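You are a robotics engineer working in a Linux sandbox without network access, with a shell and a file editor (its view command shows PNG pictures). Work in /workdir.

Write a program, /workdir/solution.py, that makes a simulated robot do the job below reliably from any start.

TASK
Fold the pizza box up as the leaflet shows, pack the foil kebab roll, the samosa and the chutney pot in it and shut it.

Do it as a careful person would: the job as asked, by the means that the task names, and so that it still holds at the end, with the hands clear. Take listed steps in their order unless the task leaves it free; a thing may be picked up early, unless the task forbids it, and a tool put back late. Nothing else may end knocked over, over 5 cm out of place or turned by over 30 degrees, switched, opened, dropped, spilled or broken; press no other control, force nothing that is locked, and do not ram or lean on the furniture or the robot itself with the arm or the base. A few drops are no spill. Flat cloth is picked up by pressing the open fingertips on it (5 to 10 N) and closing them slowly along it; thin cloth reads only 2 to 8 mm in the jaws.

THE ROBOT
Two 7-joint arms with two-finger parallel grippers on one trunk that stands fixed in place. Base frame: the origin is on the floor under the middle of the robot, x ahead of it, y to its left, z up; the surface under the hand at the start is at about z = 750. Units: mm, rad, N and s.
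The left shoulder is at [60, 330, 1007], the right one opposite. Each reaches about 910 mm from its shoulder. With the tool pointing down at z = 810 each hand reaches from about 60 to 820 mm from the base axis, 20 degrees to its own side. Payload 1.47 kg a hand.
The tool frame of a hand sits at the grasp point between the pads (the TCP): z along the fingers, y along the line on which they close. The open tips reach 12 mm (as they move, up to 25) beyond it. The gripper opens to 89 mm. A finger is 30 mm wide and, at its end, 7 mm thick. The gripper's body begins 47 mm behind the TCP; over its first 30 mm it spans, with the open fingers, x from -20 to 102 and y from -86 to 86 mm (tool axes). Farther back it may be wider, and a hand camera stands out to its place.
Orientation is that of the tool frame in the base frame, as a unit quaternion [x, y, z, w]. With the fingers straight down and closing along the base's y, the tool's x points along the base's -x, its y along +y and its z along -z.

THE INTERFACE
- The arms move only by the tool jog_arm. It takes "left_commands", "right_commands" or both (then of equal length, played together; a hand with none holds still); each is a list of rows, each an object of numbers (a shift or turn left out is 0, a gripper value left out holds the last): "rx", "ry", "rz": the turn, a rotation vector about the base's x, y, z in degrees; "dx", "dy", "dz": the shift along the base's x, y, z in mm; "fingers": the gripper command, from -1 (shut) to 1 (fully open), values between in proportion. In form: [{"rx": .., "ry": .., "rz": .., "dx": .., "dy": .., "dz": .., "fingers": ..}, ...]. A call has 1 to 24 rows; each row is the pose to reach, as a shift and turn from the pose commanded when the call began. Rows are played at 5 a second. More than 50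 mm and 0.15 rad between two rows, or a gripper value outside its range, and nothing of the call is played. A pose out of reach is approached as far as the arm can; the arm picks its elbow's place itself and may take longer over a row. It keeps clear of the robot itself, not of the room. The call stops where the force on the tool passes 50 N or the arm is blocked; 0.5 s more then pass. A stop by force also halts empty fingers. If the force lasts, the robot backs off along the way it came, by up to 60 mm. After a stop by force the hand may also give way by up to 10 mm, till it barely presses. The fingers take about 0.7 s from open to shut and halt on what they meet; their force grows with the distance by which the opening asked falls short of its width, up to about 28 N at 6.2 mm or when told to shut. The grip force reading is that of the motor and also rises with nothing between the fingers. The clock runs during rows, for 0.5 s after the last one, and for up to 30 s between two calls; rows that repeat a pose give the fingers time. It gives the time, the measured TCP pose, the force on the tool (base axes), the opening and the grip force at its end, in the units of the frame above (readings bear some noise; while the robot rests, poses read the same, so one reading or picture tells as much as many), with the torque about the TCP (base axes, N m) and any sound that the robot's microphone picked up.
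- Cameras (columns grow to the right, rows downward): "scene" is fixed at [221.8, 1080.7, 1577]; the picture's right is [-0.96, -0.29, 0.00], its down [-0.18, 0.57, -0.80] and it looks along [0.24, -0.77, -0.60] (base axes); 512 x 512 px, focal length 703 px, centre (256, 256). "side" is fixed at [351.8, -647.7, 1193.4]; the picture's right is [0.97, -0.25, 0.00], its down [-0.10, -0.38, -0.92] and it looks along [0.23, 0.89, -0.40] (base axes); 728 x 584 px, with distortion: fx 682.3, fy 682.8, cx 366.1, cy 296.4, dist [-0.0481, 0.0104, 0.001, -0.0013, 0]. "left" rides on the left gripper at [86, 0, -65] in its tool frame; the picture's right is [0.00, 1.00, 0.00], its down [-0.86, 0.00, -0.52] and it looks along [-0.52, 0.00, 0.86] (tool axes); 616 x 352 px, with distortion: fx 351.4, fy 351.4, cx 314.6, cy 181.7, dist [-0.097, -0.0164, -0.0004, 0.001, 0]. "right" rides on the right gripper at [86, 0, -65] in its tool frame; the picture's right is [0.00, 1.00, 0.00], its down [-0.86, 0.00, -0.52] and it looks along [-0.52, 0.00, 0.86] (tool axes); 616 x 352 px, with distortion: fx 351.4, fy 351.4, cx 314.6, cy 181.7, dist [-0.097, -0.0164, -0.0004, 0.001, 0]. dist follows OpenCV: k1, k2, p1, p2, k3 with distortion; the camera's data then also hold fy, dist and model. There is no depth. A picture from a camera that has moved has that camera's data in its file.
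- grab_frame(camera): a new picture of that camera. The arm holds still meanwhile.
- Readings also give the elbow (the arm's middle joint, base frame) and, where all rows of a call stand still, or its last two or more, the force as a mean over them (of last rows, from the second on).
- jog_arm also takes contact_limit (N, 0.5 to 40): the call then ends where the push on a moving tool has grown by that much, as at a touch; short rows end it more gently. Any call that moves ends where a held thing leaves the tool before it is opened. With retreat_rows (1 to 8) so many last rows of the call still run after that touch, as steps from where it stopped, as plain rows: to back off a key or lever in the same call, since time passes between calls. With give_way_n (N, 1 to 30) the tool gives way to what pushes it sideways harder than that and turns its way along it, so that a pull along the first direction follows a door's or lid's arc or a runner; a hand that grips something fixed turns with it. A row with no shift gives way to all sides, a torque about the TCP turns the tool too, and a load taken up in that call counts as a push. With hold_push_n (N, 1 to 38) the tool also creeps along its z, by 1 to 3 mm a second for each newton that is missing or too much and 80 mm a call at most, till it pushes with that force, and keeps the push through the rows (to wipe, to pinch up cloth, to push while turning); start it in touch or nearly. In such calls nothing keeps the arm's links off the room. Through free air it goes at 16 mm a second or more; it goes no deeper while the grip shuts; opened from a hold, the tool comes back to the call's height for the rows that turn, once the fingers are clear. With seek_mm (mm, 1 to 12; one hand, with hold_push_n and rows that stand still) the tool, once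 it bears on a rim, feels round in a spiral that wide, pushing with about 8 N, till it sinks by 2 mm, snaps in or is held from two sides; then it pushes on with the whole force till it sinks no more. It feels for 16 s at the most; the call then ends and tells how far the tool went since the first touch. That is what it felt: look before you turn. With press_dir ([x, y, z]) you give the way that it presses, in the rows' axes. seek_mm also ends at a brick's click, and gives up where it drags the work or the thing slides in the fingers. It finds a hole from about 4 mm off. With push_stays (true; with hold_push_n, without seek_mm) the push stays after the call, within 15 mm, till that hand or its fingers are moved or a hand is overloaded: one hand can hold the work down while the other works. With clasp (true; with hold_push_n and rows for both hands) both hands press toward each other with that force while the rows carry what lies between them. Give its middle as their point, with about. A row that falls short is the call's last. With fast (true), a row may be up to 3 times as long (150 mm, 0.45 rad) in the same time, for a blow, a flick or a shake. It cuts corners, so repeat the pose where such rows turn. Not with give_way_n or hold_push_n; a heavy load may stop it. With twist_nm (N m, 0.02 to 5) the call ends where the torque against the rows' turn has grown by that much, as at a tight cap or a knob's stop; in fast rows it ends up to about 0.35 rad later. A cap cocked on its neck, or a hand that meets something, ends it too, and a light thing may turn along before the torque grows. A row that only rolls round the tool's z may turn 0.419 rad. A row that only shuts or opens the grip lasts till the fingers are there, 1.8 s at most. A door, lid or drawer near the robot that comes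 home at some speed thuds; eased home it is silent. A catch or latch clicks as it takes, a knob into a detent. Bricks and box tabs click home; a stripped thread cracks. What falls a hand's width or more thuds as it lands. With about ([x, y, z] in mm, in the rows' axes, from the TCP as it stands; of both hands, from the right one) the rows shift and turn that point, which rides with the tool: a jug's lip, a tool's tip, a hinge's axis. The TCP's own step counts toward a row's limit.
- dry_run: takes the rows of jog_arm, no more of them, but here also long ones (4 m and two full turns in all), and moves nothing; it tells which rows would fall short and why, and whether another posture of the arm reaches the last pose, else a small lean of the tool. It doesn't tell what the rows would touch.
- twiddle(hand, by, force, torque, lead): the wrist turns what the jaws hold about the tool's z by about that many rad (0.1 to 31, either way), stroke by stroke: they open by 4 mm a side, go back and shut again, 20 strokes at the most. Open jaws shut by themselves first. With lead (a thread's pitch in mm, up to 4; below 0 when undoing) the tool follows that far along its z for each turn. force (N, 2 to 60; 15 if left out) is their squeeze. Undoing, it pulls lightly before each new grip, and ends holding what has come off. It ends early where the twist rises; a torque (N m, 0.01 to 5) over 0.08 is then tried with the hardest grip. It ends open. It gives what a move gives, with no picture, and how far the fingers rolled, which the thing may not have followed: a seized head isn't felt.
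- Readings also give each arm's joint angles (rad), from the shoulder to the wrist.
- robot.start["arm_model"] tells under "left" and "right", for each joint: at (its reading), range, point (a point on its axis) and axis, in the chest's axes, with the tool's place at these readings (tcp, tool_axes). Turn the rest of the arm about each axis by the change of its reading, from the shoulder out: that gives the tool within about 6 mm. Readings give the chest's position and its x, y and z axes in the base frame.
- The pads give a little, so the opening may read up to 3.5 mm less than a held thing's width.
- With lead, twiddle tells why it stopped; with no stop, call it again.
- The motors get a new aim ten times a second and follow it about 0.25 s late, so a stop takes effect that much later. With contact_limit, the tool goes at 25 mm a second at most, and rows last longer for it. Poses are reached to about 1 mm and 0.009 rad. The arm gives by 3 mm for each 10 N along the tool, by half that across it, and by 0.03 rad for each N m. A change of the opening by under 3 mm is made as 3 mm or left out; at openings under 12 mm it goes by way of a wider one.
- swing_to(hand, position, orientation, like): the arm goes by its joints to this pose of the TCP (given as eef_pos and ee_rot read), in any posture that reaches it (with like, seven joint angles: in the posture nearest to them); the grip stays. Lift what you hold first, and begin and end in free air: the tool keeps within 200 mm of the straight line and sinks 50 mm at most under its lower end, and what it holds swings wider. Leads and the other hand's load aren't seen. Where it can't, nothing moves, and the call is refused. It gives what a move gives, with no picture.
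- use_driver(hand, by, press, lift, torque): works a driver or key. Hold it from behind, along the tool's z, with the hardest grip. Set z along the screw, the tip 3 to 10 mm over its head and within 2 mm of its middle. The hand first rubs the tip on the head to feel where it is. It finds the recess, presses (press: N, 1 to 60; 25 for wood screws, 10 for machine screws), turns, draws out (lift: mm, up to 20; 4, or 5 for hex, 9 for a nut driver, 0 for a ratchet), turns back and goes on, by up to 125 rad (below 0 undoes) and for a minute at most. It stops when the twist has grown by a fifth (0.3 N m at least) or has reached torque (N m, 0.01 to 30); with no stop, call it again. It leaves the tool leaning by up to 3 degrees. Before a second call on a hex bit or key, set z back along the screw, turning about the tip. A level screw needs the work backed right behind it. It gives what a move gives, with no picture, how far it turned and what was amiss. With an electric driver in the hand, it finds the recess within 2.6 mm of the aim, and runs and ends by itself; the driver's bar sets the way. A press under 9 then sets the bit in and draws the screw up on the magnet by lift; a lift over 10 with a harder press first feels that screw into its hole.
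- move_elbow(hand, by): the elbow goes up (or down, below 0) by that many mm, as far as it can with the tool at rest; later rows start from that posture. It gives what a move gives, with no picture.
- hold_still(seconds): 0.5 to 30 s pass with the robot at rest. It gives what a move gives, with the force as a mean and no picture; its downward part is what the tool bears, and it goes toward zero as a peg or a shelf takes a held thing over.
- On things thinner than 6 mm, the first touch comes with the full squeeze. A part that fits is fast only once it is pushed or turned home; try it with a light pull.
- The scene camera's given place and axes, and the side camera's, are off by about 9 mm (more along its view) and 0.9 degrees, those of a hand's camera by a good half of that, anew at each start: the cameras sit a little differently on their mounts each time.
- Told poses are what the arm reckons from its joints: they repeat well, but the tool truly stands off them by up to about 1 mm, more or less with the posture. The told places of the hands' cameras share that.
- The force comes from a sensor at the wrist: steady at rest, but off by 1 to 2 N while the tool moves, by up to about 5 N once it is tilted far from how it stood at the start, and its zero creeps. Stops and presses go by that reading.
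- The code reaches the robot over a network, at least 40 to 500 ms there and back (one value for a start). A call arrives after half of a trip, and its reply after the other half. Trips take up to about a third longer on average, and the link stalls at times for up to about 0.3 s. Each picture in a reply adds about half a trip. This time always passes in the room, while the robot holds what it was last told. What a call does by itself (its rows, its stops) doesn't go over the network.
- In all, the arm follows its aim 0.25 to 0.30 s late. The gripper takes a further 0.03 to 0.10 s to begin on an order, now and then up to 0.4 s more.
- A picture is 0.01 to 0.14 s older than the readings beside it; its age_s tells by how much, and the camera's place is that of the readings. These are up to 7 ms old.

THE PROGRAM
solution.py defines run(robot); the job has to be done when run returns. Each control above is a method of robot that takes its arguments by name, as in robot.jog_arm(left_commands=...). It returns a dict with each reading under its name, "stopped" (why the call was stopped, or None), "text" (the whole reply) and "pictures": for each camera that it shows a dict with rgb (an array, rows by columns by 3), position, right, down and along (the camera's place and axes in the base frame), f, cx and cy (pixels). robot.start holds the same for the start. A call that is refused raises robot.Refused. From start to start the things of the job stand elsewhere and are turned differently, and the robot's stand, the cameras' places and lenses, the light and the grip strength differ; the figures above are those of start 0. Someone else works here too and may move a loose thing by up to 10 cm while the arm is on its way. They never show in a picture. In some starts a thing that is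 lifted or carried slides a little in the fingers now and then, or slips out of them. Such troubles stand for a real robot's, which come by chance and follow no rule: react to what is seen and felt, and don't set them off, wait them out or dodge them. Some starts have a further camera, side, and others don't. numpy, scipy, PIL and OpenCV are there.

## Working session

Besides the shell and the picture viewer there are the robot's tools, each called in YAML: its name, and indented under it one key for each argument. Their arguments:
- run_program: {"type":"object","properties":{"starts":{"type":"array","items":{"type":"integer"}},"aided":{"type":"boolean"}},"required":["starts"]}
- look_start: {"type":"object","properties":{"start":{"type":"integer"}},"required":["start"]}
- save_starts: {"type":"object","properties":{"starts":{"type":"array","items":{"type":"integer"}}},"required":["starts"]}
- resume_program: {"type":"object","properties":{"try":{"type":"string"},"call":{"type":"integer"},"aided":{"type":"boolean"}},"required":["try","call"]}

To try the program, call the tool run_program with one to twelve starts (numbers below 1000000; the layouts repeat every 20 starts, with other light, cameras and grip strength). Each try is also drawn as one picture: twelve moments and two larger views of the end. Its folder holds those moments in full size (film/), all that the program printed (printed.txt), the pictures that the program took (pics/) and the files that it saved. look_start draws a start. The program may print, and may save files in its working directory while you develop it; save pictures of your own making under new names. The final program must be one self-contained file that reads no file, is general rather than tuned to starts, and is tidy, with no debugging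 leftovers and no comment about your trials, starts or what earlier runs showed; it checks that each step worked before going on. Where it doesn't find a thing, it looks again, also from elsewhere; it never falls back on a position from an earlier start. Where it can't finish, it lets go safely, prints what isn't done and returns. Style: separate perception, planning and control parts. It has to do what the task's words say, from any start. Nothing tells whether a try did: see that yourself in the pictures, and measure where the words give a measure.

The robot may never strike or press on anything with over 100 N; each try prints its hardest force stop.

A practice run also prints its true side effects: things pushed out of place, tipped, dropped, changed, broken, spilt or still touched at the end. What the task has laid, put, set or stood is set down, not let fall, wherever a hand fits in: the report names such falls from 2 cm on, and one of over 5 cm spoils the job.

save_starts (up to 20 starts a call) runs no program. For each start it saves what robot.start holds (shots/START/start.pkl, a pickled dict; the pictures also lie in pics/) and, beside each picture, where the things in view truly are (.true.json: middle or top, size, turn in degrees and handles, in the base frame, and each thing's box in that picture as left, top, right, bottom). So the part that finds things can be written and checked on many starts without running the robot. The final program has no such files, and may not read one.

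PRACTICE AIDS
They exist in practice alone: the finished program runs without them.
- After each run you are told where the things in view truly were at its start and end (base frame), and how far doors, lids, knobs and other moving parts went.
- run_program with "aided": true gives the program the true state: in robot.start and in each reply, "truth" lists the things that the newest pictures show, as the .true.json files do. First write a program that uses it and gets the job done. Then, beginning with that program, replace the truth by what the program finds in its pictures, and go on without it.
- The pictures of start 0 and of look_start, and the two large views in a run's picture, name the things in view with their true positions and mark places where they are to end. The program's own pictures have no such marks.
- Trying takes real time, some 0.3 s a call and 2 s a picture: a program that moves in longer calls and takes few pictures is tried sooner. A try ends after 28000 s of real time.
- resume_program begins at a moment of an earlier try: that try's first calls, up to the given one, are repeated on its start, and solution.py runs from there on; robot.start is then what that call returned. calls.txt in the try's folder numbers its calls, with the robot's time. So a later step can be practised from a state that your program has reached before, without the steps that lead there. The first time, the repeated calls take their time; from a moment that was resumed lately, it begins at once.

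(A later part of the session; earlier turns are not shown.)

resume_program:
  try: "078_start56"
  call: 473
  aided: true

```text
start 56: the program ran to its end; ended at 1164 s after 293 calls; force stops 0; side effects: kebab roll broken; picture: runs/082_start56/film.png
truly, at the start (base frame, mm): pizza box middle [477.0, -36.0, 751.0], turned 24.0 degrees; foil kebab roll middle [684.0, -3.0, 764.0], turned 77.0 degrees; pizza box inside top [476.0, -35.0, 753.0], turned 24.0 degrees; samosa middle [639.0, 243.0, 764.0], turned 158.0 degrees; chutney pot middle [695.0, -126.0, 764.0], turned -148.0 degrees; tumbler middle [630.0, 395.0, 796.0], turned -90.0 degrees; pizza box right lid wing middle [477.0, 231.0, 751.0], turned to 0.0 degrees (shut 90.0, open 0.0); pizza box right back ear middle [536.0, 124.0, 751.0], turned to 0.0 degrees (shut 90.0, open 0.0); pizza box left front ear middle [418.0, -196.0, 751.0], turned to -0.0 degrees (shut 90.0, open 0.0); toothpick holder middle [379.0, -261.0, 764.0], turned -46.0 degrees; mug middle [765.0, 375.0, 797.0], turned 110.0 degrees; holder cap middle [354.0, -284.0, 764.0], turned -49.0 degrees; pizza box front wall middle [527.0, -149.0, 751.0], turned to -0.0 degrees (shut 90.0, open 0.0); pizza box wall top middle [539.0, -176.0, 751.0], turned to -0.0 degrees (shut 90.0, open 0.0); pizza box left side middle [369.0, -84.0, 751.0], turned to 0.0 degrees (shut 90.0, open 0.0); pizza box inner wall middle [550.0, -203.0, 751.0], turned to -0.0 degrees (shut 90.0, open 0.0)
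truly, at the end (base frame, mm): pizza box middle [415.0, -45.0, 751.0], turned 8.0 degrees; foil kebab roll middle [685.0, -3.0, 764.0], turned 79.0 degrees; pizza box inside top [415.0, -43.0, 753.0], turned 8.0 degrees; samosa middle [639.0, 243.0, 764.0], turned 158.0 degrees; chutney pot middle [695.0, -126.0, 764.0], turned -148.0 degrees; box leaflet middle [839.0, -35.0, 878.0], turned -90.0 degrees; pizza box right side middle [505.0, -32.0, 778.0], turned to 89.9 degrees (shut 90.0, open 0.0); pizza box lid flap middle [374.0, 249.0, 872.0], turned to 99.6 degrees (shut 90.0, open 0.0); pizza box right back ear middle [463.0, 59.0, 778.0], turned to 85.5 degrees (shut 90.0, open 0.0); pizza box right lid wing middle [483.0, 190.0, 830.0], turned to 50.0 degrees (shut 90.0, open 0.0); pizza box inner wall middle [427.0, -134.0, 778.0], turned to 86.0 degrees (shut 90.0, open 0.0); pizza box wall top middle [428.0, -137.0, 804.0], turned to 93.2 degrees (shut 90.0, open 0.0); pizza box front wall middle [428.0, -141.0, 778.0], turned to 89.5 degrees (shut 90.0, open 0.0); pizza box back wall middle [398.0, 75.0, 763.0], turned to 26.4 degrees (shut 90.0, open 0.0); pizza box left lid wing middle [283.0, 163.0, 830.0], turned to 46.0 degrees (shut 90.0, open 0.0); pizza box lid middle [383.0, 180.0, 814.0], turned to -0.9 degrees (shut 90.0, open 0.0)
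truly, parts that move: pizza box right lid wing turns from 90 (shut) to 0 (open) degrees: 0 at the start, 0 to 50 on the way, 50 at the end; pizza box right back ear turns from 90 (shut) to 0 (open) degrees: 0 at the start, 0 to 85.5 on the way, 85.5 at the end; pizza box left front ear turns from 90 (shut) to 0 (open) degrees: -0 at the start, -0 to -0 on the way, -0 at the end; pizza box front wall turns from 90 (shut) to 0 (open) degrees: -0 at the start, -0 to 89.5 on the way, 89.5 at the end; pizza box wall top turns from 90 (shut) to 0 (open) degrees: -0 at the start, -0 to 93.2 on the way, 93.2 at the end; pizza box left side turns from 90 (shut) to 0 (open) degrees: 0 at the start, 0 to 0 on the way, 0 at the end; pizza box inner wall turns from 90 (shut) to 0 (open) degrees: -0 at the start, -0 to 86 on the way, 86 at the end; pizza box right side turns from 90 (shut) to 0 (open) degrees: 89.9 at the start, 89.9 to 89.9 on the way, 89.9 at the end
[683.9, -2.3, 778.5] [0.4, -0.2, 0.2]
(41, 38, 34.9, 31.8) !31.9/0.6 30.4/1.5 31.9/0.6 30.4/1.5 31.9/0.5 30.4/1.5 31.6/1.1 31.9/0.7 30.4/1.4 31.9/0.9 30.4/1.2 31.9/0.9 31.9/0.4 30.4/1.6 31.6/1.2 31.9/0.7 30.7/1.3 31.9/0.5 30.4/1.2 31.9/0.6 30.4/1.2 31.9/0.7 30.4/1.5 31.9/0.7 !32.5/1.2 31.6/0.3 31.9/0.6 32.5/0.1 32.5/0.3 31.6/0.8 32.5/0.7 32.5/0.4 31.6/0.2 31.9/1.4 32.5/0.2 32.5/1.5 31.6/1.1 31.9/0.7 32.5/0.5 32.5/0.7
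(41, 31.5) 31.6/0.8 31.9/0.4 32.5/0.2 31.6/0.5 31.9/0.9 30.1/1.6 32.5/0.4 31.6/0.7 31.9/0.2 32.5/0.8 31.6/0.6 31.9/1.2 31.9/0.2 31.6/0.7 31.6/0.7 31.9/0.6 30.1/1.8 31.6/0.7 31.6/0.6 31.9/1.0 32.5/0.6 31.6/0.7 31.9/0.8 31.9/0.6 31.6/1.1 31.6/0.4 31.9/0.7 32.5/0.6 31.6/0.4 31.9/0.8
```

```bash
cd /workdir && cat > mkx.py <<'EOF'
import sys
open('solution.py','w').write('''
import numpy as np
from scipy.spatial.transform import Rotation
def run(robot):
    PLAN=%s; hand='right'; rng=np.random.default_rng(%s)
    R=Rotation.from_quat(robot.start[hand+'_ee_rot']).as_matrix(); y=R[:,1]*[1,1,0]; off=0
    def go(g,d=0):
        rows=[dict(dx=float(y[0]*d),dy=float(y[1]*d),fingers=2*a/88.8-1) for a in np.atleast_1d(g)]
        if len(rows)>1:
            for i,row in enumerate(rows): row['dz']=0.02*((len(rows)-1-i)%%2); row['rz']=0.05*((len(rows)-1-i)%%2)
        return robot.jog_arm(**{hand+'_commands':rows})
    low=0
    for steps,n in PLAN:
        out=[]; G=[]
        for i in range(n):
            new=rng.uniform(-1.5,1.5); go(steps[0],new-off); off=new; t=''; t0=None
            for g in steps[1:]:
                t0=r['t'] if t0 else None
                r=go(g); t+='!' if r['stopped'] else ''
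            a=f"{r[hand+'_finger_gap']}/{r[hand+'_gripper_force']}"; f=r[hand+'_gripper_force']
            r=robot.hold_still(seconds=0.5); G.append((r[hand+'_finger_gap'],r[hand+'_gripper_force']))
            if t or f>6 or G[-1][1]<1.9: out.append(f"{i}:{t}{a}>{G[-1][0]}/{G[-1][1]}")
            low=low+1 if G[-1][1]<1.9 else 0
            if low>2: break
        print(steps,len(G),np.percentile(G,[5,50,95],axis=0).T.round(1).tolist(),' '.join(out[-22:]),len(out))
        if low>2: break
    go(50)
'''%(sys.argv[1],sys.argv[2] if len(sys.argv)>2 else 0))
EOF
python3 mkx.py '[((50,30.5),120),((41,29.5),120)]' 2
```

```text
(no output)
```

resume_program:
  try: "078_start56"
  call: 473
  aided: true

```text
start 56: the program ran to its end; ended at 891 s after 64 calls; force stops 0; side effects: kebab roll broken; picture: runs/083_start56/film.png
truly, at the start (base frame, mm): pizza box middle [477.0, -36.0, 751.0], turned 24.0 degrees; foil kebab roll middle [684.0, -3.0, 764.0], turned 77.0 degrees; pizza box inside top [476.0, -35.0, 753.0], turned 24.0 degrees; samosa middle [639.0, 243.0, 764.0], turned 158.0 degrees; chutney pot middle [695.0, -126.0, 764.0], turned -148.0 degrees; tumbler middle [630.0, 395.0, 796.0], turned -90.0 degrees; pizza box right lid wing middle [477.0, 231.0, 751.0], turned to 0.0 degrees (shut 90.0, open 0.0); pizza box right back ear middle [536.0, 124.0, 751.0], turned to 0.0 degrees (shut 90.0, open 0.0); pizza box left front ear middle [418.0, -196.0, 751.0], turned to -0.0 degrees (shut 90.0, open 0.0); toothpick holder middle [379.0, -261.0, 764.0], turned -46.0 degrees; mug middle [765.0, 375.0, 797.0], turned 110.0 degrees; holder cap middle [354.0, -284.0, 764.0], turned -49.0 degrees; pizza box front wall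 middle [527.0, -149.0, 751.0], turned to -0.0 degrees (shut 90.0, open 0.0); pizza box wall top middle [539.0, -176.0, 751.0], turned to -0.0 degrees (shut 90.0, open 0.0); pizza box left side middle [369.0, -84.0, 751.0], turned to 0.0 degrees (shut 90.0, open 0.0); pizza box inner wall middle [550.0, -203.0, 751.0], turned to -0.0 degrees (shut 90.0, open 0.0)
truly, at the end (base frame, mm): pizza box middle [415.0, -45.0, 751.0], turned 8.0 degrees; foil kebab roll middle [686.0, 1.0, 764.0], turned 78.0 degrees; pizza box inside top [415.0, -43.0, 753.0], turned 8.0 degrees; samosa middle [639.0, 243.0, 764.0], turned 158.0 degrees; chutney pot middle [695.0, -126.0, 764.0], turned -148.0 degrees; box leaflet middle [839.0, -35.0, 878.0], turned -90.0 degrees; pizza box right side middle [505.0, -32.0, 778.0], turned to 89.9 degrees (shut 90.0, open 0.0); pizza box right back ear middle [463.0, 59.0, 778.0], turned to 85.5 degrees (shut 90.0, open 0.0); pizza box lid flap middle [374.0, 249.0, 872.0], turned to 99.6 degrees (shut 90.0, open 0.0); pizza box right lid wing middle [483.0, 190.0, 830.0], turned to 50.0 degrees (shut 90.0, open 0.0); pizza box inner wall middle [427.0, -134.0, 778.0], turned to 86.0 degrees (shut 90.0, open 0.0); pizza box wall top middle [428.0, -137.0, 804.0], turned to 93.2 degrees (shut 90.0, open 0.0); pizza box front wall middle [428.0, -141.0, 778.0], turned to 89.5 degrees (shut 90.0, open 0.0); pizza box back wall middle [398.0, 75.0, 763.0], turned to 26.4 degrees (shut 90.0, open 0.0); pizza box left lid wing middle [283.0, 163.0, 830.0], turned to 46.0 degrees (shut 90.0, open 0.0); pizza box lid middle [383.0, 180.0, 814.0], turned to -0.9 degrees (shut 90.0, open 0.0)
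truly, parts that move: pizza box right lid wing turns from 90 (shut) to 0 (open) degrees: 0 at the start, 0 to 50 on the way, 50 at the end; pizza box right back ear turns from 90 (shut) to 0 (open) degrees: 0 at the start, 0 to 85.5 on the way, 85.5 at the end; pizza box left front ear turns from 90 (shut) to 0 (open) degrees: -0 at the start, -0 to -0 on the way, -0 at the end; pizza box front wall turns from 90 (shut) to 0 (open) degrees: -0 at the start, -0 to 89.5 on the way, 89.5 at the end; pizza box wall top turns from 90 (shut) to 0 (open) degrees: -0 at the start, -0 to 93.2 on the way, 93.2 at the end; pizza box left side turns from 90 (shut) to 0 (open) degrees: 0 at the start, 0 to 0 on the way, 0 at the end; pizza box inner wall turns from 90 (shut) to 0 (open) degrees: -0 at the start, -0 to 86 on the way, 86 at the end; pizza box right side turns from 90 (shut) to 0 (open) degrees: 89.9 at the start, 89.9 to 89.9 on the way, 89.9 at the end
(50, 30.5) 21 [[30.1, 31.3, 31.6], [0.9, 3.0, 4.3]] 12:!32.5/9.5>30.1/4.6 18:!30.4/1.0>30.4/0.9 19:30.7/0.7>30.7/1.1 20:29.4/2.1>29.4/0.9 4
```

```bash
cd /workdir && python3 mkx.py '[((41,np.linspace(39,31,17)),150)]' 3
```

```text
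(no output)
```

resume_program:
  try: "078_start56"
  call: 473
  aided: true

```text
start 56: the program ran to its end; ended at 854 s after 16 calls; force stops 0; side effects: kebab roll broken; picture: runs/084_start56/film.png
truly, at the start (base frame, mm): pizza box middle [477.0, -36.0, 751.0], turned 24.0 degrees; foil kebab roll middle [684.0, -3.0, 764.0], turned 77.0 degrees; pizza box inside top [476.0, -35.0, 753.0], turned 24.0 degrees; samosa middle [639.0, 243.0, 764.0], turned 158.0 degrees; chutney pot middle [695.0, -126.0, 764.0], turned -148.0 degrees; tumbler middle [630.0, 395.0, 796.0], turned -90.0 degrees; pizza box right lid wing middle [477.0, 231.0, 751.0], turned to 0.0 degrees (shut 90.0, open 0.0); pizza box right back ear middle [536.0, 124.0, 751.0], turned to 0.0 degrees (shut 90.0, open 0.0); pizza box left front ear middle [418.0, -196.0, 751.0], turned to -0.0 degrees (shut 90.0, open 0.0); toothpick holder middle [379.0, -261.0, 764.0], turned -46.0 degrees; mug middle [765.0, 375.0, 797.0], turned 110.0 degrees; holder cap middle [354.0, -284.0, 764.0], turned -49.0 degrees; pizza box front wall middle [527.0, -149.0, 751.0], turned to -0.0 degrees (shut 90.0, open 0.0); pizza box wall top middle [539.0, -176.0, 751.0], turned to -0.0 degrees (shut 90.0, open 0.0); pizza box left side middle [369.0, -84.0, 751.0], turned to 0.0 degrees (shut 90.0, open 0.0); pizza box inner wall middle [550.0, -203.0, 751.0], turned to -0.0 degrees (shut 90.0, open 0.0)
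truly, at the end (base frame, mm): pizza box middle [415.0, -45.0, 751.0], turned 8.0 degrees; foil kebab roll middle [685.0, -1.0, 764.0], turned 79.0 degrees; pizza box inside top [415.0, -43.0, 753.0], turned 8.0 degrees; samosa middle [639.0, 243.0, 764.0], turned 158.0 degrees; chutney pot middle [695.0, -126.0, 764.0], turned -148.0 degrees; box leaflet middle [839.0, -35.0, 878.0], turned -90.0 degrees; pizza box right side middle [505.0, -32.0, 778.0], turned to 89.9 degrees (shut 90.0, open 0.0); pizza box right back ear middle [463.0, 59.0, 778.0], turned to 85.5 degrees (shut 90.0, open 0.0); pizza box lid flap middle [374.0, 249.0, 872.0], turned to 99.6 degrees (shut 90.0, open 0.0); pizza box right lid wing middle [483.0, 190.0, 830.0], turned to 50.0 degrees (shut 90.0, open 0.0); pizza box inner wall middle [427.0, -134.0, 778.0], turned to 86.0 degrees (shut 90.0, open 0.0); pizza box wall top middle [428.0, -137.0, 804.0], turned to 93.2 degrees (shut 90.0, open 0.0); pizza box front wall middle [428.0, -141.0, 778.0], turned to 89.5 degrees (shut 90.0, open 0.0); pizza box back wall middle [398.0, 75.0, 763.0], turned to 26.4 degrees (shut 90.0, open 0.0); pizza box left lid wing middle [283.0, 163.0, 830.0], turned to 46.0 degrees (shut 90.0, open 0.0); pizza box lid middle [383.0, 180.0, 814.0], turned to -0.9 degrees (shut 90.0, open 0.0)
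truly, parts that move: pizza box right lid wing turns from 90 (shut) to 0 (open) degrees: 0 at the start, 0 to 50 on the way, 50 at the end; pizza box right back ear turns from 90 (shut) to 0 (open) degrees: 0 at the start, 0 to 85.5 on the way, 85.5 at the end; pizza box left front ear turns from 90 (shut) to 0 (open) degrees: -0 at the start, -0 to -0 on the way, -0 at the end; pizza box front wall turns from 90 (shut) to 0 (open) degrees: -0 at the start, -0 to 89.5 on the way, 89.5 at the end; pizza box wall top turns from 90 (shut) to 0 (open) degrees: -0 at the start, -0 to 93.2 on the way, 93.2 at the end; pizza box left side turns from 90 (shut) to 0 (open) degrees: 0 at the start, 0 to 0 on the way, 0 at the end; pizza box inner wall turns from 90 (shut) to 0 (open) degrees: -0 at the start, -0 to 86 on the way, 86 at the end; pizza box right side turns from 90 (shut) to 0 (open) degrees: 89.9 at the start, 89.9 to 89.9 on the way, 89.9 at the end
(41, array([39. , 38.5, 38. , 37.5, 37. , 36.5, 36. , 35.5, 35. , 34.5, 34. ,
       33.5, 33. , 32.5, 32. , 31.5, 31. ])) 5 [[29.4, 31.9, 31.9], [1.0, 1.8, 2.4]] 2:31.9/1.1>31.9/1.8 3:30.7/1.0>30.7/0.8 4:29.1/1.4>29.1/1.6 3
```

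```bash
cd /workdir && cat > solution.py <<'EOF'
import numpy as np, pickle
def run(robot):
    L=[]; s=1
    def go(g,n):
        nonlocal s
        s=-s
        return robot.jog_arm(left_commands=[dict(dz=s*(i+1)*2./n,fingers=2*g/88.8-1) for i in range(n)])
    for n in (1,2,3,5):
        out=[]
        for i in range(40):
            robot.jog_arm(left_commands=[dict(fingers=2*41/88.8-1)]); r0=robot.hold_still(seconds=0.5); r=go(31,n); r2=robot.hold_still(seconds=0.5)
            out.append((r0['left_finger_gap'],round(r['t']-r0['t'],2),r['left_finger_gap'],r['left_gripper_force'],r2['left_finger_gap']))
        o=np.array(out); print(n,'before',np.unique(o[:,0]),'dt',np.percentile(o[:,1],[0,50,100]),'end',dict(zip(*map(np.ndarray.tolist,np.unique(o[:,2],return_counts=True)))),'fmax',o[:,3].max(),'later',dict(zip(*map(np.ndarray.tolist,np.unique(o[:,4],return_counts=True)))))
    out=[]
    for i in range(60):
        robot.jog_arm(left_commands=[dict(fingers=2*41/88.8-1)]); r0=robot.hold_still(seconds=0.5); r=robot.jog_arm(left_commands=[dict(fingers=2*31/88.8-1)]); out.append(f"{r['t']-r0['t']:.1f}:{r['left_finger_gap']}")
    print(*out)
EOF
```

```text
(no output)
```

resume_program:
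  try: "078_start56"
  call: 473
  aided: true

```text
start 56: the program ran to its end; ended at 1759 s after 820 calls; force stops 0; side effects: none; picture: runs/085_start56/film.png
truly, at the start (base frame, mm): pizza box middle [477.0, -36.0, 751.0], turned 24.0 degrees; foil kebab roll middle [684.0, -3.0, 764.0], turned 77.0 degrees; pizza box inside top [476.0, -35.0, 753.0], turned 24.0 degrees; samosa middle [639.0, 243.0, 764.0], turned 158.0 degrees; chutney pot middle [695.0, -126.0, 764.0], turned -148.0 degrees; tumbler middle [630.0, 395.0, 796.0], turned -90.0 degrees; pizza box right lid wing middle [477.0, 231.0, 751.0], turned to 0.0 degrees (shut 90.0, open 0.0); pizza box right back ear middle [536.0, 124.0, 751.0], turned to 0.0 degrees (shut 90.0, open 0.0); pizza box left front ear middle [418.0, -196.0, 751.0], turned to -0.0 degrees (shut 90.0, open 0.0); toothpick holder middle [379.0, -261.0, 764.0], turned -46.0 degrees; mug middle [765.0, 375.0, 797.0], turned 110.0 degrees; holder cap middle [354.0, -284.0, 764.0], turned -49.0 degrees; pizza box front wall middle [527.0, -149.0, 751.0], turned to -0.0 degrees (shut 90.0, open 0.0); pizza box wall top middle [539.0, -176.0, 751.0], turned to -0.0 degrees (shut 90.0, open 0.0); pizza box left side middle [369.0, -84.0, 751.0], turned to 0.0 degrees (shut 90.0, open 0.0); pizza box inner wall middle [550.0, -203.0, 751.0], turned to -0.0 degrees (shut 90.0, open 0.0)
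truly, at the end (base frame, mm): pizza box middle [415.0, -45.0, 751.0], turned 8.0 degrees; foil kebab roll middle [684.0, -2.0, 764.0], turned 78.0 degrees; pizza box inside top [415.0, -43.0, 753.0], turned 8.0 degrees; samosa middle [639.0, 243.0, 764.0], turned 158.0 degrees; chutney pot middle [695.0, -126.0, 764.0], turned -148.0 degrees; box leaflet middle [839.0, -35.0, 878.0], turned -90.0 degrees; pizza box right side middle [505.0, -32.0, 778.0], turned to 89.9 degrees (shut 90.0, open 0.0); pizza box right back ear middle [463.0, 59.0, 778.0], turned to 85.5 degrees (shut 90.0, open 0.0); pizza box lid flap middle [374.0, 249.0, 872.0], turned to 99.6 degrees (shut 90.0, open 0.0); pizza box right lid wing middle [483.0, 190.0, 830.0], turned to 50.0 degrees (shut 90.0, open 0.0); pizza box inner wall middle [427.0, -134.0, 778.0], turned to 86.0 degrees (shut 90.0, open 0.0); pizza box wall top middle [428.0, -137.0, 804.0], turned to 93.2 degrees (shut 90.0, open 0.0); pizza box front wall middle [428.0, -141.0, 778.0], turned to 89.5 degrees (shut 90.0, open 0.0); pizza box back wall middle [398.0, 75.0, 763.0], turned to 26.4 degrees (shut 90.0, open 0.0); pizza box left lid wing middle [283.0, 163.0, 830.0], turned to 46.0 degrees (shut 90.0, open 0.0); pizza box lid middle [383.0, 180.0, 814.0], turned to -0.9 degrees (shut 90.0, open 0.0)
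truly, parts that move: pizza box right lid wing turns from 90 (shut) to 0 (open) degrees: 0 at the start, 0 to 50 on the way, 50 at the end; pizza box right back ear turns from 90 (shut) to 0 (open) degrees: 0 at the start, 0 to 85.5 on the way, 85.5 at the end; pizza box left front ear turns from 90 (shut) to 0 (open) degrees: -0 at the start, -0 to -0 on the way, -0 at the end; pizza box front wall turns from 90 (shut) to 0 (open) degrees: -0 at the start, -0 to 89.5 on the way, 89.5 at the end; pizza box wall top turns from 90 (shut) to 0 (open) degrees: -0 at the start, -0 to 93.2 on the way, 93.2 at the end; pizza box left side turns from 90 (shut) to 0 (open) degrees: 0 at the start, 0 to 0 on the way, 0 at the end; pizza box inner wall turns from 90 (shut) to 0 (open) degrees: -0 at the start, -0 to 86 on the way, 86 at the end; pizza box right side turns from 90 (shut) to 0 (open) degrees: 89.9 at the start, 89.9 to 89.9 on the way, 89.9 at the end
1 before [41.2] dt [0.8 1.4 1.5] end {31.3: 40} fmax 0.2 later {31.3: 40}
2 before [41.2] dt [1.2 1.3 1.5] end {31.3: 40} fmax 0.2 later {31.3: 40}
3 before [40.9 41.2] dt [1.4 1.5 1.9] end {30.7: 32, 31.3: 8} fmax 0.2 later {30.7: 32, 31.3: 8}
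5 before [40.9] dt [1.8  1.85 2.1 ] end {30.7: 40} fmax 0.2 later {30.7: 40}
1.1:30.7 1.1:30.7 1.1:30.7 1.2:30.7 1.0:30.7 1.0:30.7 1.0:30.7 1.1:30.7 1.1:30.7 1.1:30.7 1.0:30.7 1.0:30.7 1.0:30.7 1.1:30.7 1.1:30.7 1.0:30.7 1.1:30.7 1.1:30.7 1.0:30.7 1.0:30.7 1.1:30.7 1.1:30.7 1.1:30.7 1.1:30.7 1.0:30.7 1.0:30.7 1.1:30.7 1.0:30.7 1.2:30.7 1.1:30.7 1.0:30.7 1.1:30.7 1.1:30.7 1.0:30.7 1.1:30.7 1.0:30.7 1.0:30.7 1.1:30.7 1.1:30.7 1.1:30.7 1.0:30.7 1.0:30.7 1.0:30.7 1.1:30.7 1.1:30.7 1.1:30.7 1.1:30.7 1.1:30.7 1.0:30.7 1.1:30.7 1.1:30.7 1.0:30.7 1.0:30.7 1.1:30.7 1.1:30.7 1.1:30.7 1.0:30.7 1.0:30.7 1.1:30.7 1.1:30.7
```

```bash
cd /workdir && cat > solution.py <<'EOF'
import numpy as np
from scipy.spatial.transform import Rotation
def run(robot):
    h='right'; R=Rotation.from_quat(robot.start[h+'_ee_rot']).as_matrix(); z=R[:,2]
    def go(d=(0,0,0),g=None,n=1,**k):
        rows=[dict(dx=d[0]*(i+1)/n,dy=d[1]*(i+1)/n,dz=d[2]*(i+1)/n,**({} if g is None else dict(fingers=2*g/88.8-1))) for i in range(n)]
        return robot.jog_arm(right_commands=rows,**k)
    def show(r): return f"z{r[h+'_eef_pos'][2]} F{r[h+'_ft_force']} g{r[h+'_finger_gap']}/{r[h+'_gripper_force']}{'!' if r['stopped'] else ''}"
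    for g in (34,33,32):
        go(-z*30,45); go(g=g); print('gap',g)
        for i in range(6): r=go(z*5,n=3); print('  ',show(r))
        r=go((0,0,12),n=3); p=robot.grab_frame(camera=h); t=p['truth']; print('  up',show(r),[(x['centre'],x['tilt']) for x in (t['things'] if isinstance(t,dict) else t) if 'roll' in x['name']])
        r=go((0,0,-12),n=3); go(g=45)
    go(g=55)
EOF
```

```text
(no output)
```

resume_program:
  try: "078_start56"
  call: 473
  aided: true

```text
start 56: the program ran to its end; ended at 865 s after 37 calls; force stops 0; side effects: kebab roll broken; picture: runs/086_start56/film.png
truly, at the start (base frame, mm): pizza box middle [477.0, -36.0, 751.0], turned 24.0 degrees; foil kebab roll middle [684.0, -3.0, 764.0], turned 77.0 degrees; pizza box inside top [476.0, -35.0, 753.0], turned 24.0 degrees; samosa middle [639.0, 243.0, 764.0], turned 158.0 degrees; chutney pot middle [695.0, -126.0, 764.0], turned -148.0 degrees; tumbler middle [630.0, 395.0, 796.0], turned -90.0 degrees; pizza box right lid wing middle [477.0, 231.0, 751.0], turned to 0.0 degrees (shut 90.0, open 0.0); pizza box right back ear middle [536.0, 124.0, 751.0], turned to 0.0 degrees (shut 90.0, open 0.0); pizza box left front ear middle [418.0, -196.0, 751.0], turned to -0.0 degrees (shut 90.0, open 0.0); toothpick holder middle [379.0, -261.0, 764.0], turned -46.0 degrees; mug middle [765.0, 375.0, 797.0], turned 110.0 degrees; holder cap middle [354.0, -284.0, 764.0], turned -49.0 degrees; pizza box front wall middle [527.0, -149.0, 751.0], turned to -0.0 degrees (shut 90.0, open 0.0); pizza box wall top middle [539.0, -176.0, 751.0], turned to -0.0 degrees (shut 90.0, open 0.0); pizza box left side middle [369.0, -84.0, 751.0], turned to 0.0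 degrees (shut 90.0, open 0.0); pizza box inner wall middle [550.0, -203.0, 751.0], turned to -0.0 degrees (shut 90.0, open 0.0)
truly, at the end (base frame, mm): pizza box middle [415.0, -45.0, 751.0], turned 8.0 degrees; foil kebab roll middle [692.0, -2.0, 761.0], turned 78.0 degrees; pizza box inside top [415.0, -43.0, 753.0], turned 8.0 degrees; samosa middle [639.0, 243.0, 764.0], turned 158.0 degrees; chutney pot middle [695.0, -126.0, 764.0], turned -148.0 degrees; box leaflet middle [839.0, -35.0, 878.0], turned -90.0 degrees; pizza box right side middle [505.0, -32.0, 778.0], turned to 89.9 degrees (shut 90.0, open 0.0); pizza box right back ear middle [463.0, 59.0, 778.0], turned to 85.5 degrees (shut 90.0, open 0.0); pizza box lid flap middle [374.0, 249.0, 872.0], turned to 99.6 degrees (shut 90.0, open 0.0); pizza box right lid wing middle [483.0, 190.0, 830.0], turned to 50.0 degrees (shut 90.0, open 0.0); pizza box inner wall middle [427.0, -134.0, 778.0], turned to 86.0 degrees (shut 90.0, open 0.0); pizza box wall top middle [428.0, -137.0, 804.0], turned to 93.2 degrees (shut 90.0, open 0.0); pizza box front wall middle [428.0, -141.0, 778.0], turned to 89.5 degrees (shut 90.0, open 0.0); pizza box back wall middle [398.0, 75.0, 763.0], turned to 26.4 degrees (shut 90.0, open 0.0); pizza box left lid wing middle [283.0, 163.0, 830.0], turned to 46.0 degrees (shut 90.0, open 0.0); pizza box lid middle [383.0, 180.0, 814.0], turned to -0.9 degrees (shut 90.0, open 0.0)
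truly, parts that move: pizza box right lid wing turns from 90 (shut) to 0 (open) degrees: 0 at the start, 0 to 50 on the way, 50 at the end; pizza box right back ear turns from 90 (shut) to 0 (open) degrees: 0 at the start, 0 to 85.5 on the way, 85.5 at the end; pizza box left front ear turns from 90 (shut) to 0 (open) degrees: -0 at the start, -0 to -0 on the way, -0 at the end; pizza box front wall turns from 90 (shut) to 0 (open) degrees: -0 at the start, -0 to 89.5 on the way, 89.5 at the end; pizza box wall top turns from 90 (shut) to 0 (open) degrees: -0 at the start, -0 to 93.2 on the way, 93.2 at the end; pizza box left side turns from 90 (shut) to 0 (open) degrees: 0 at the start, 0 to 0 on the way, 0 at the end; pizza box inner wall turns from 90 (shut) to 0 (open) degrees: -0 at the start, -0 to 86 on the way, 86 at the end; pizza box right side turns from 90 (shut) to 0 (open) degrees: 89.9 at the start, 89.9 to 89.9 on the way, 89.9 at the end
gap 34
   z806.3 F[0.0, -0.1, 0.2] g33.5/0.1
   z802.2 F[0.2, -0.4, 0.1] g33.5/0.2
   z798.3 F[0.2, -0.3, 1.6] g33.5/0.4
   z794.4 F[0.0, -1.1, 3.3] g34.1/0.6
   z793.0 F[-1.3, -1.6, 7.1] g34.4/1.7
   z790.2 F[-2.6, -1.8, 9.7] g34.7/3.1
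  up z794.6 F[0.2, 0.0, 0.0] g33.5/0.1 [([686.0, -3.0, 762.0], 0)]
gap 33
   z806.8 F[0.1, -0.2, 0.1] g32.9/0.1
   z801.9 F[0.2, -0.2, 0.3] g32.9/0.0
   z797.6 F[0.4, -0.1, 0.2] g32.9/0.0
   z793.4 F[0.1, -0.4, 2.2] g33.2/0.3
   z790.9 F[-0.6, -1.1, 5.8] g33.2/0.4
   z789.1 F[-2.3, -2.4, 10.1] g34.1/2.9
  up z792.8 F[0.4, 0.0, 0.4] g32.9/0.0! [([687.0, -3.0, 761.0], 0)]
gap 32
   z805.0 F[0.4, -0.5, 0.1] g31.9/0.1
   z801.6 F[0.3, -0.2, 0.1] g31.9/0.1
   z796.7 F[0.4, -0.2, 0.3] g31.9/0.2
   z792.3 F[0.4, -0.3, 2.4] g31.9/0.1
   z790.1 F[-0.6, -1.1, 5.7] g32.5/0.2
   z788.2 F[-0.1, -0.3, 8.5] g32.9/1.0
  up z793.1 F[0.5, -0.2, 0.2] g31.9/0.0 [([691.0, -2.0, 761.0], 0)]
```

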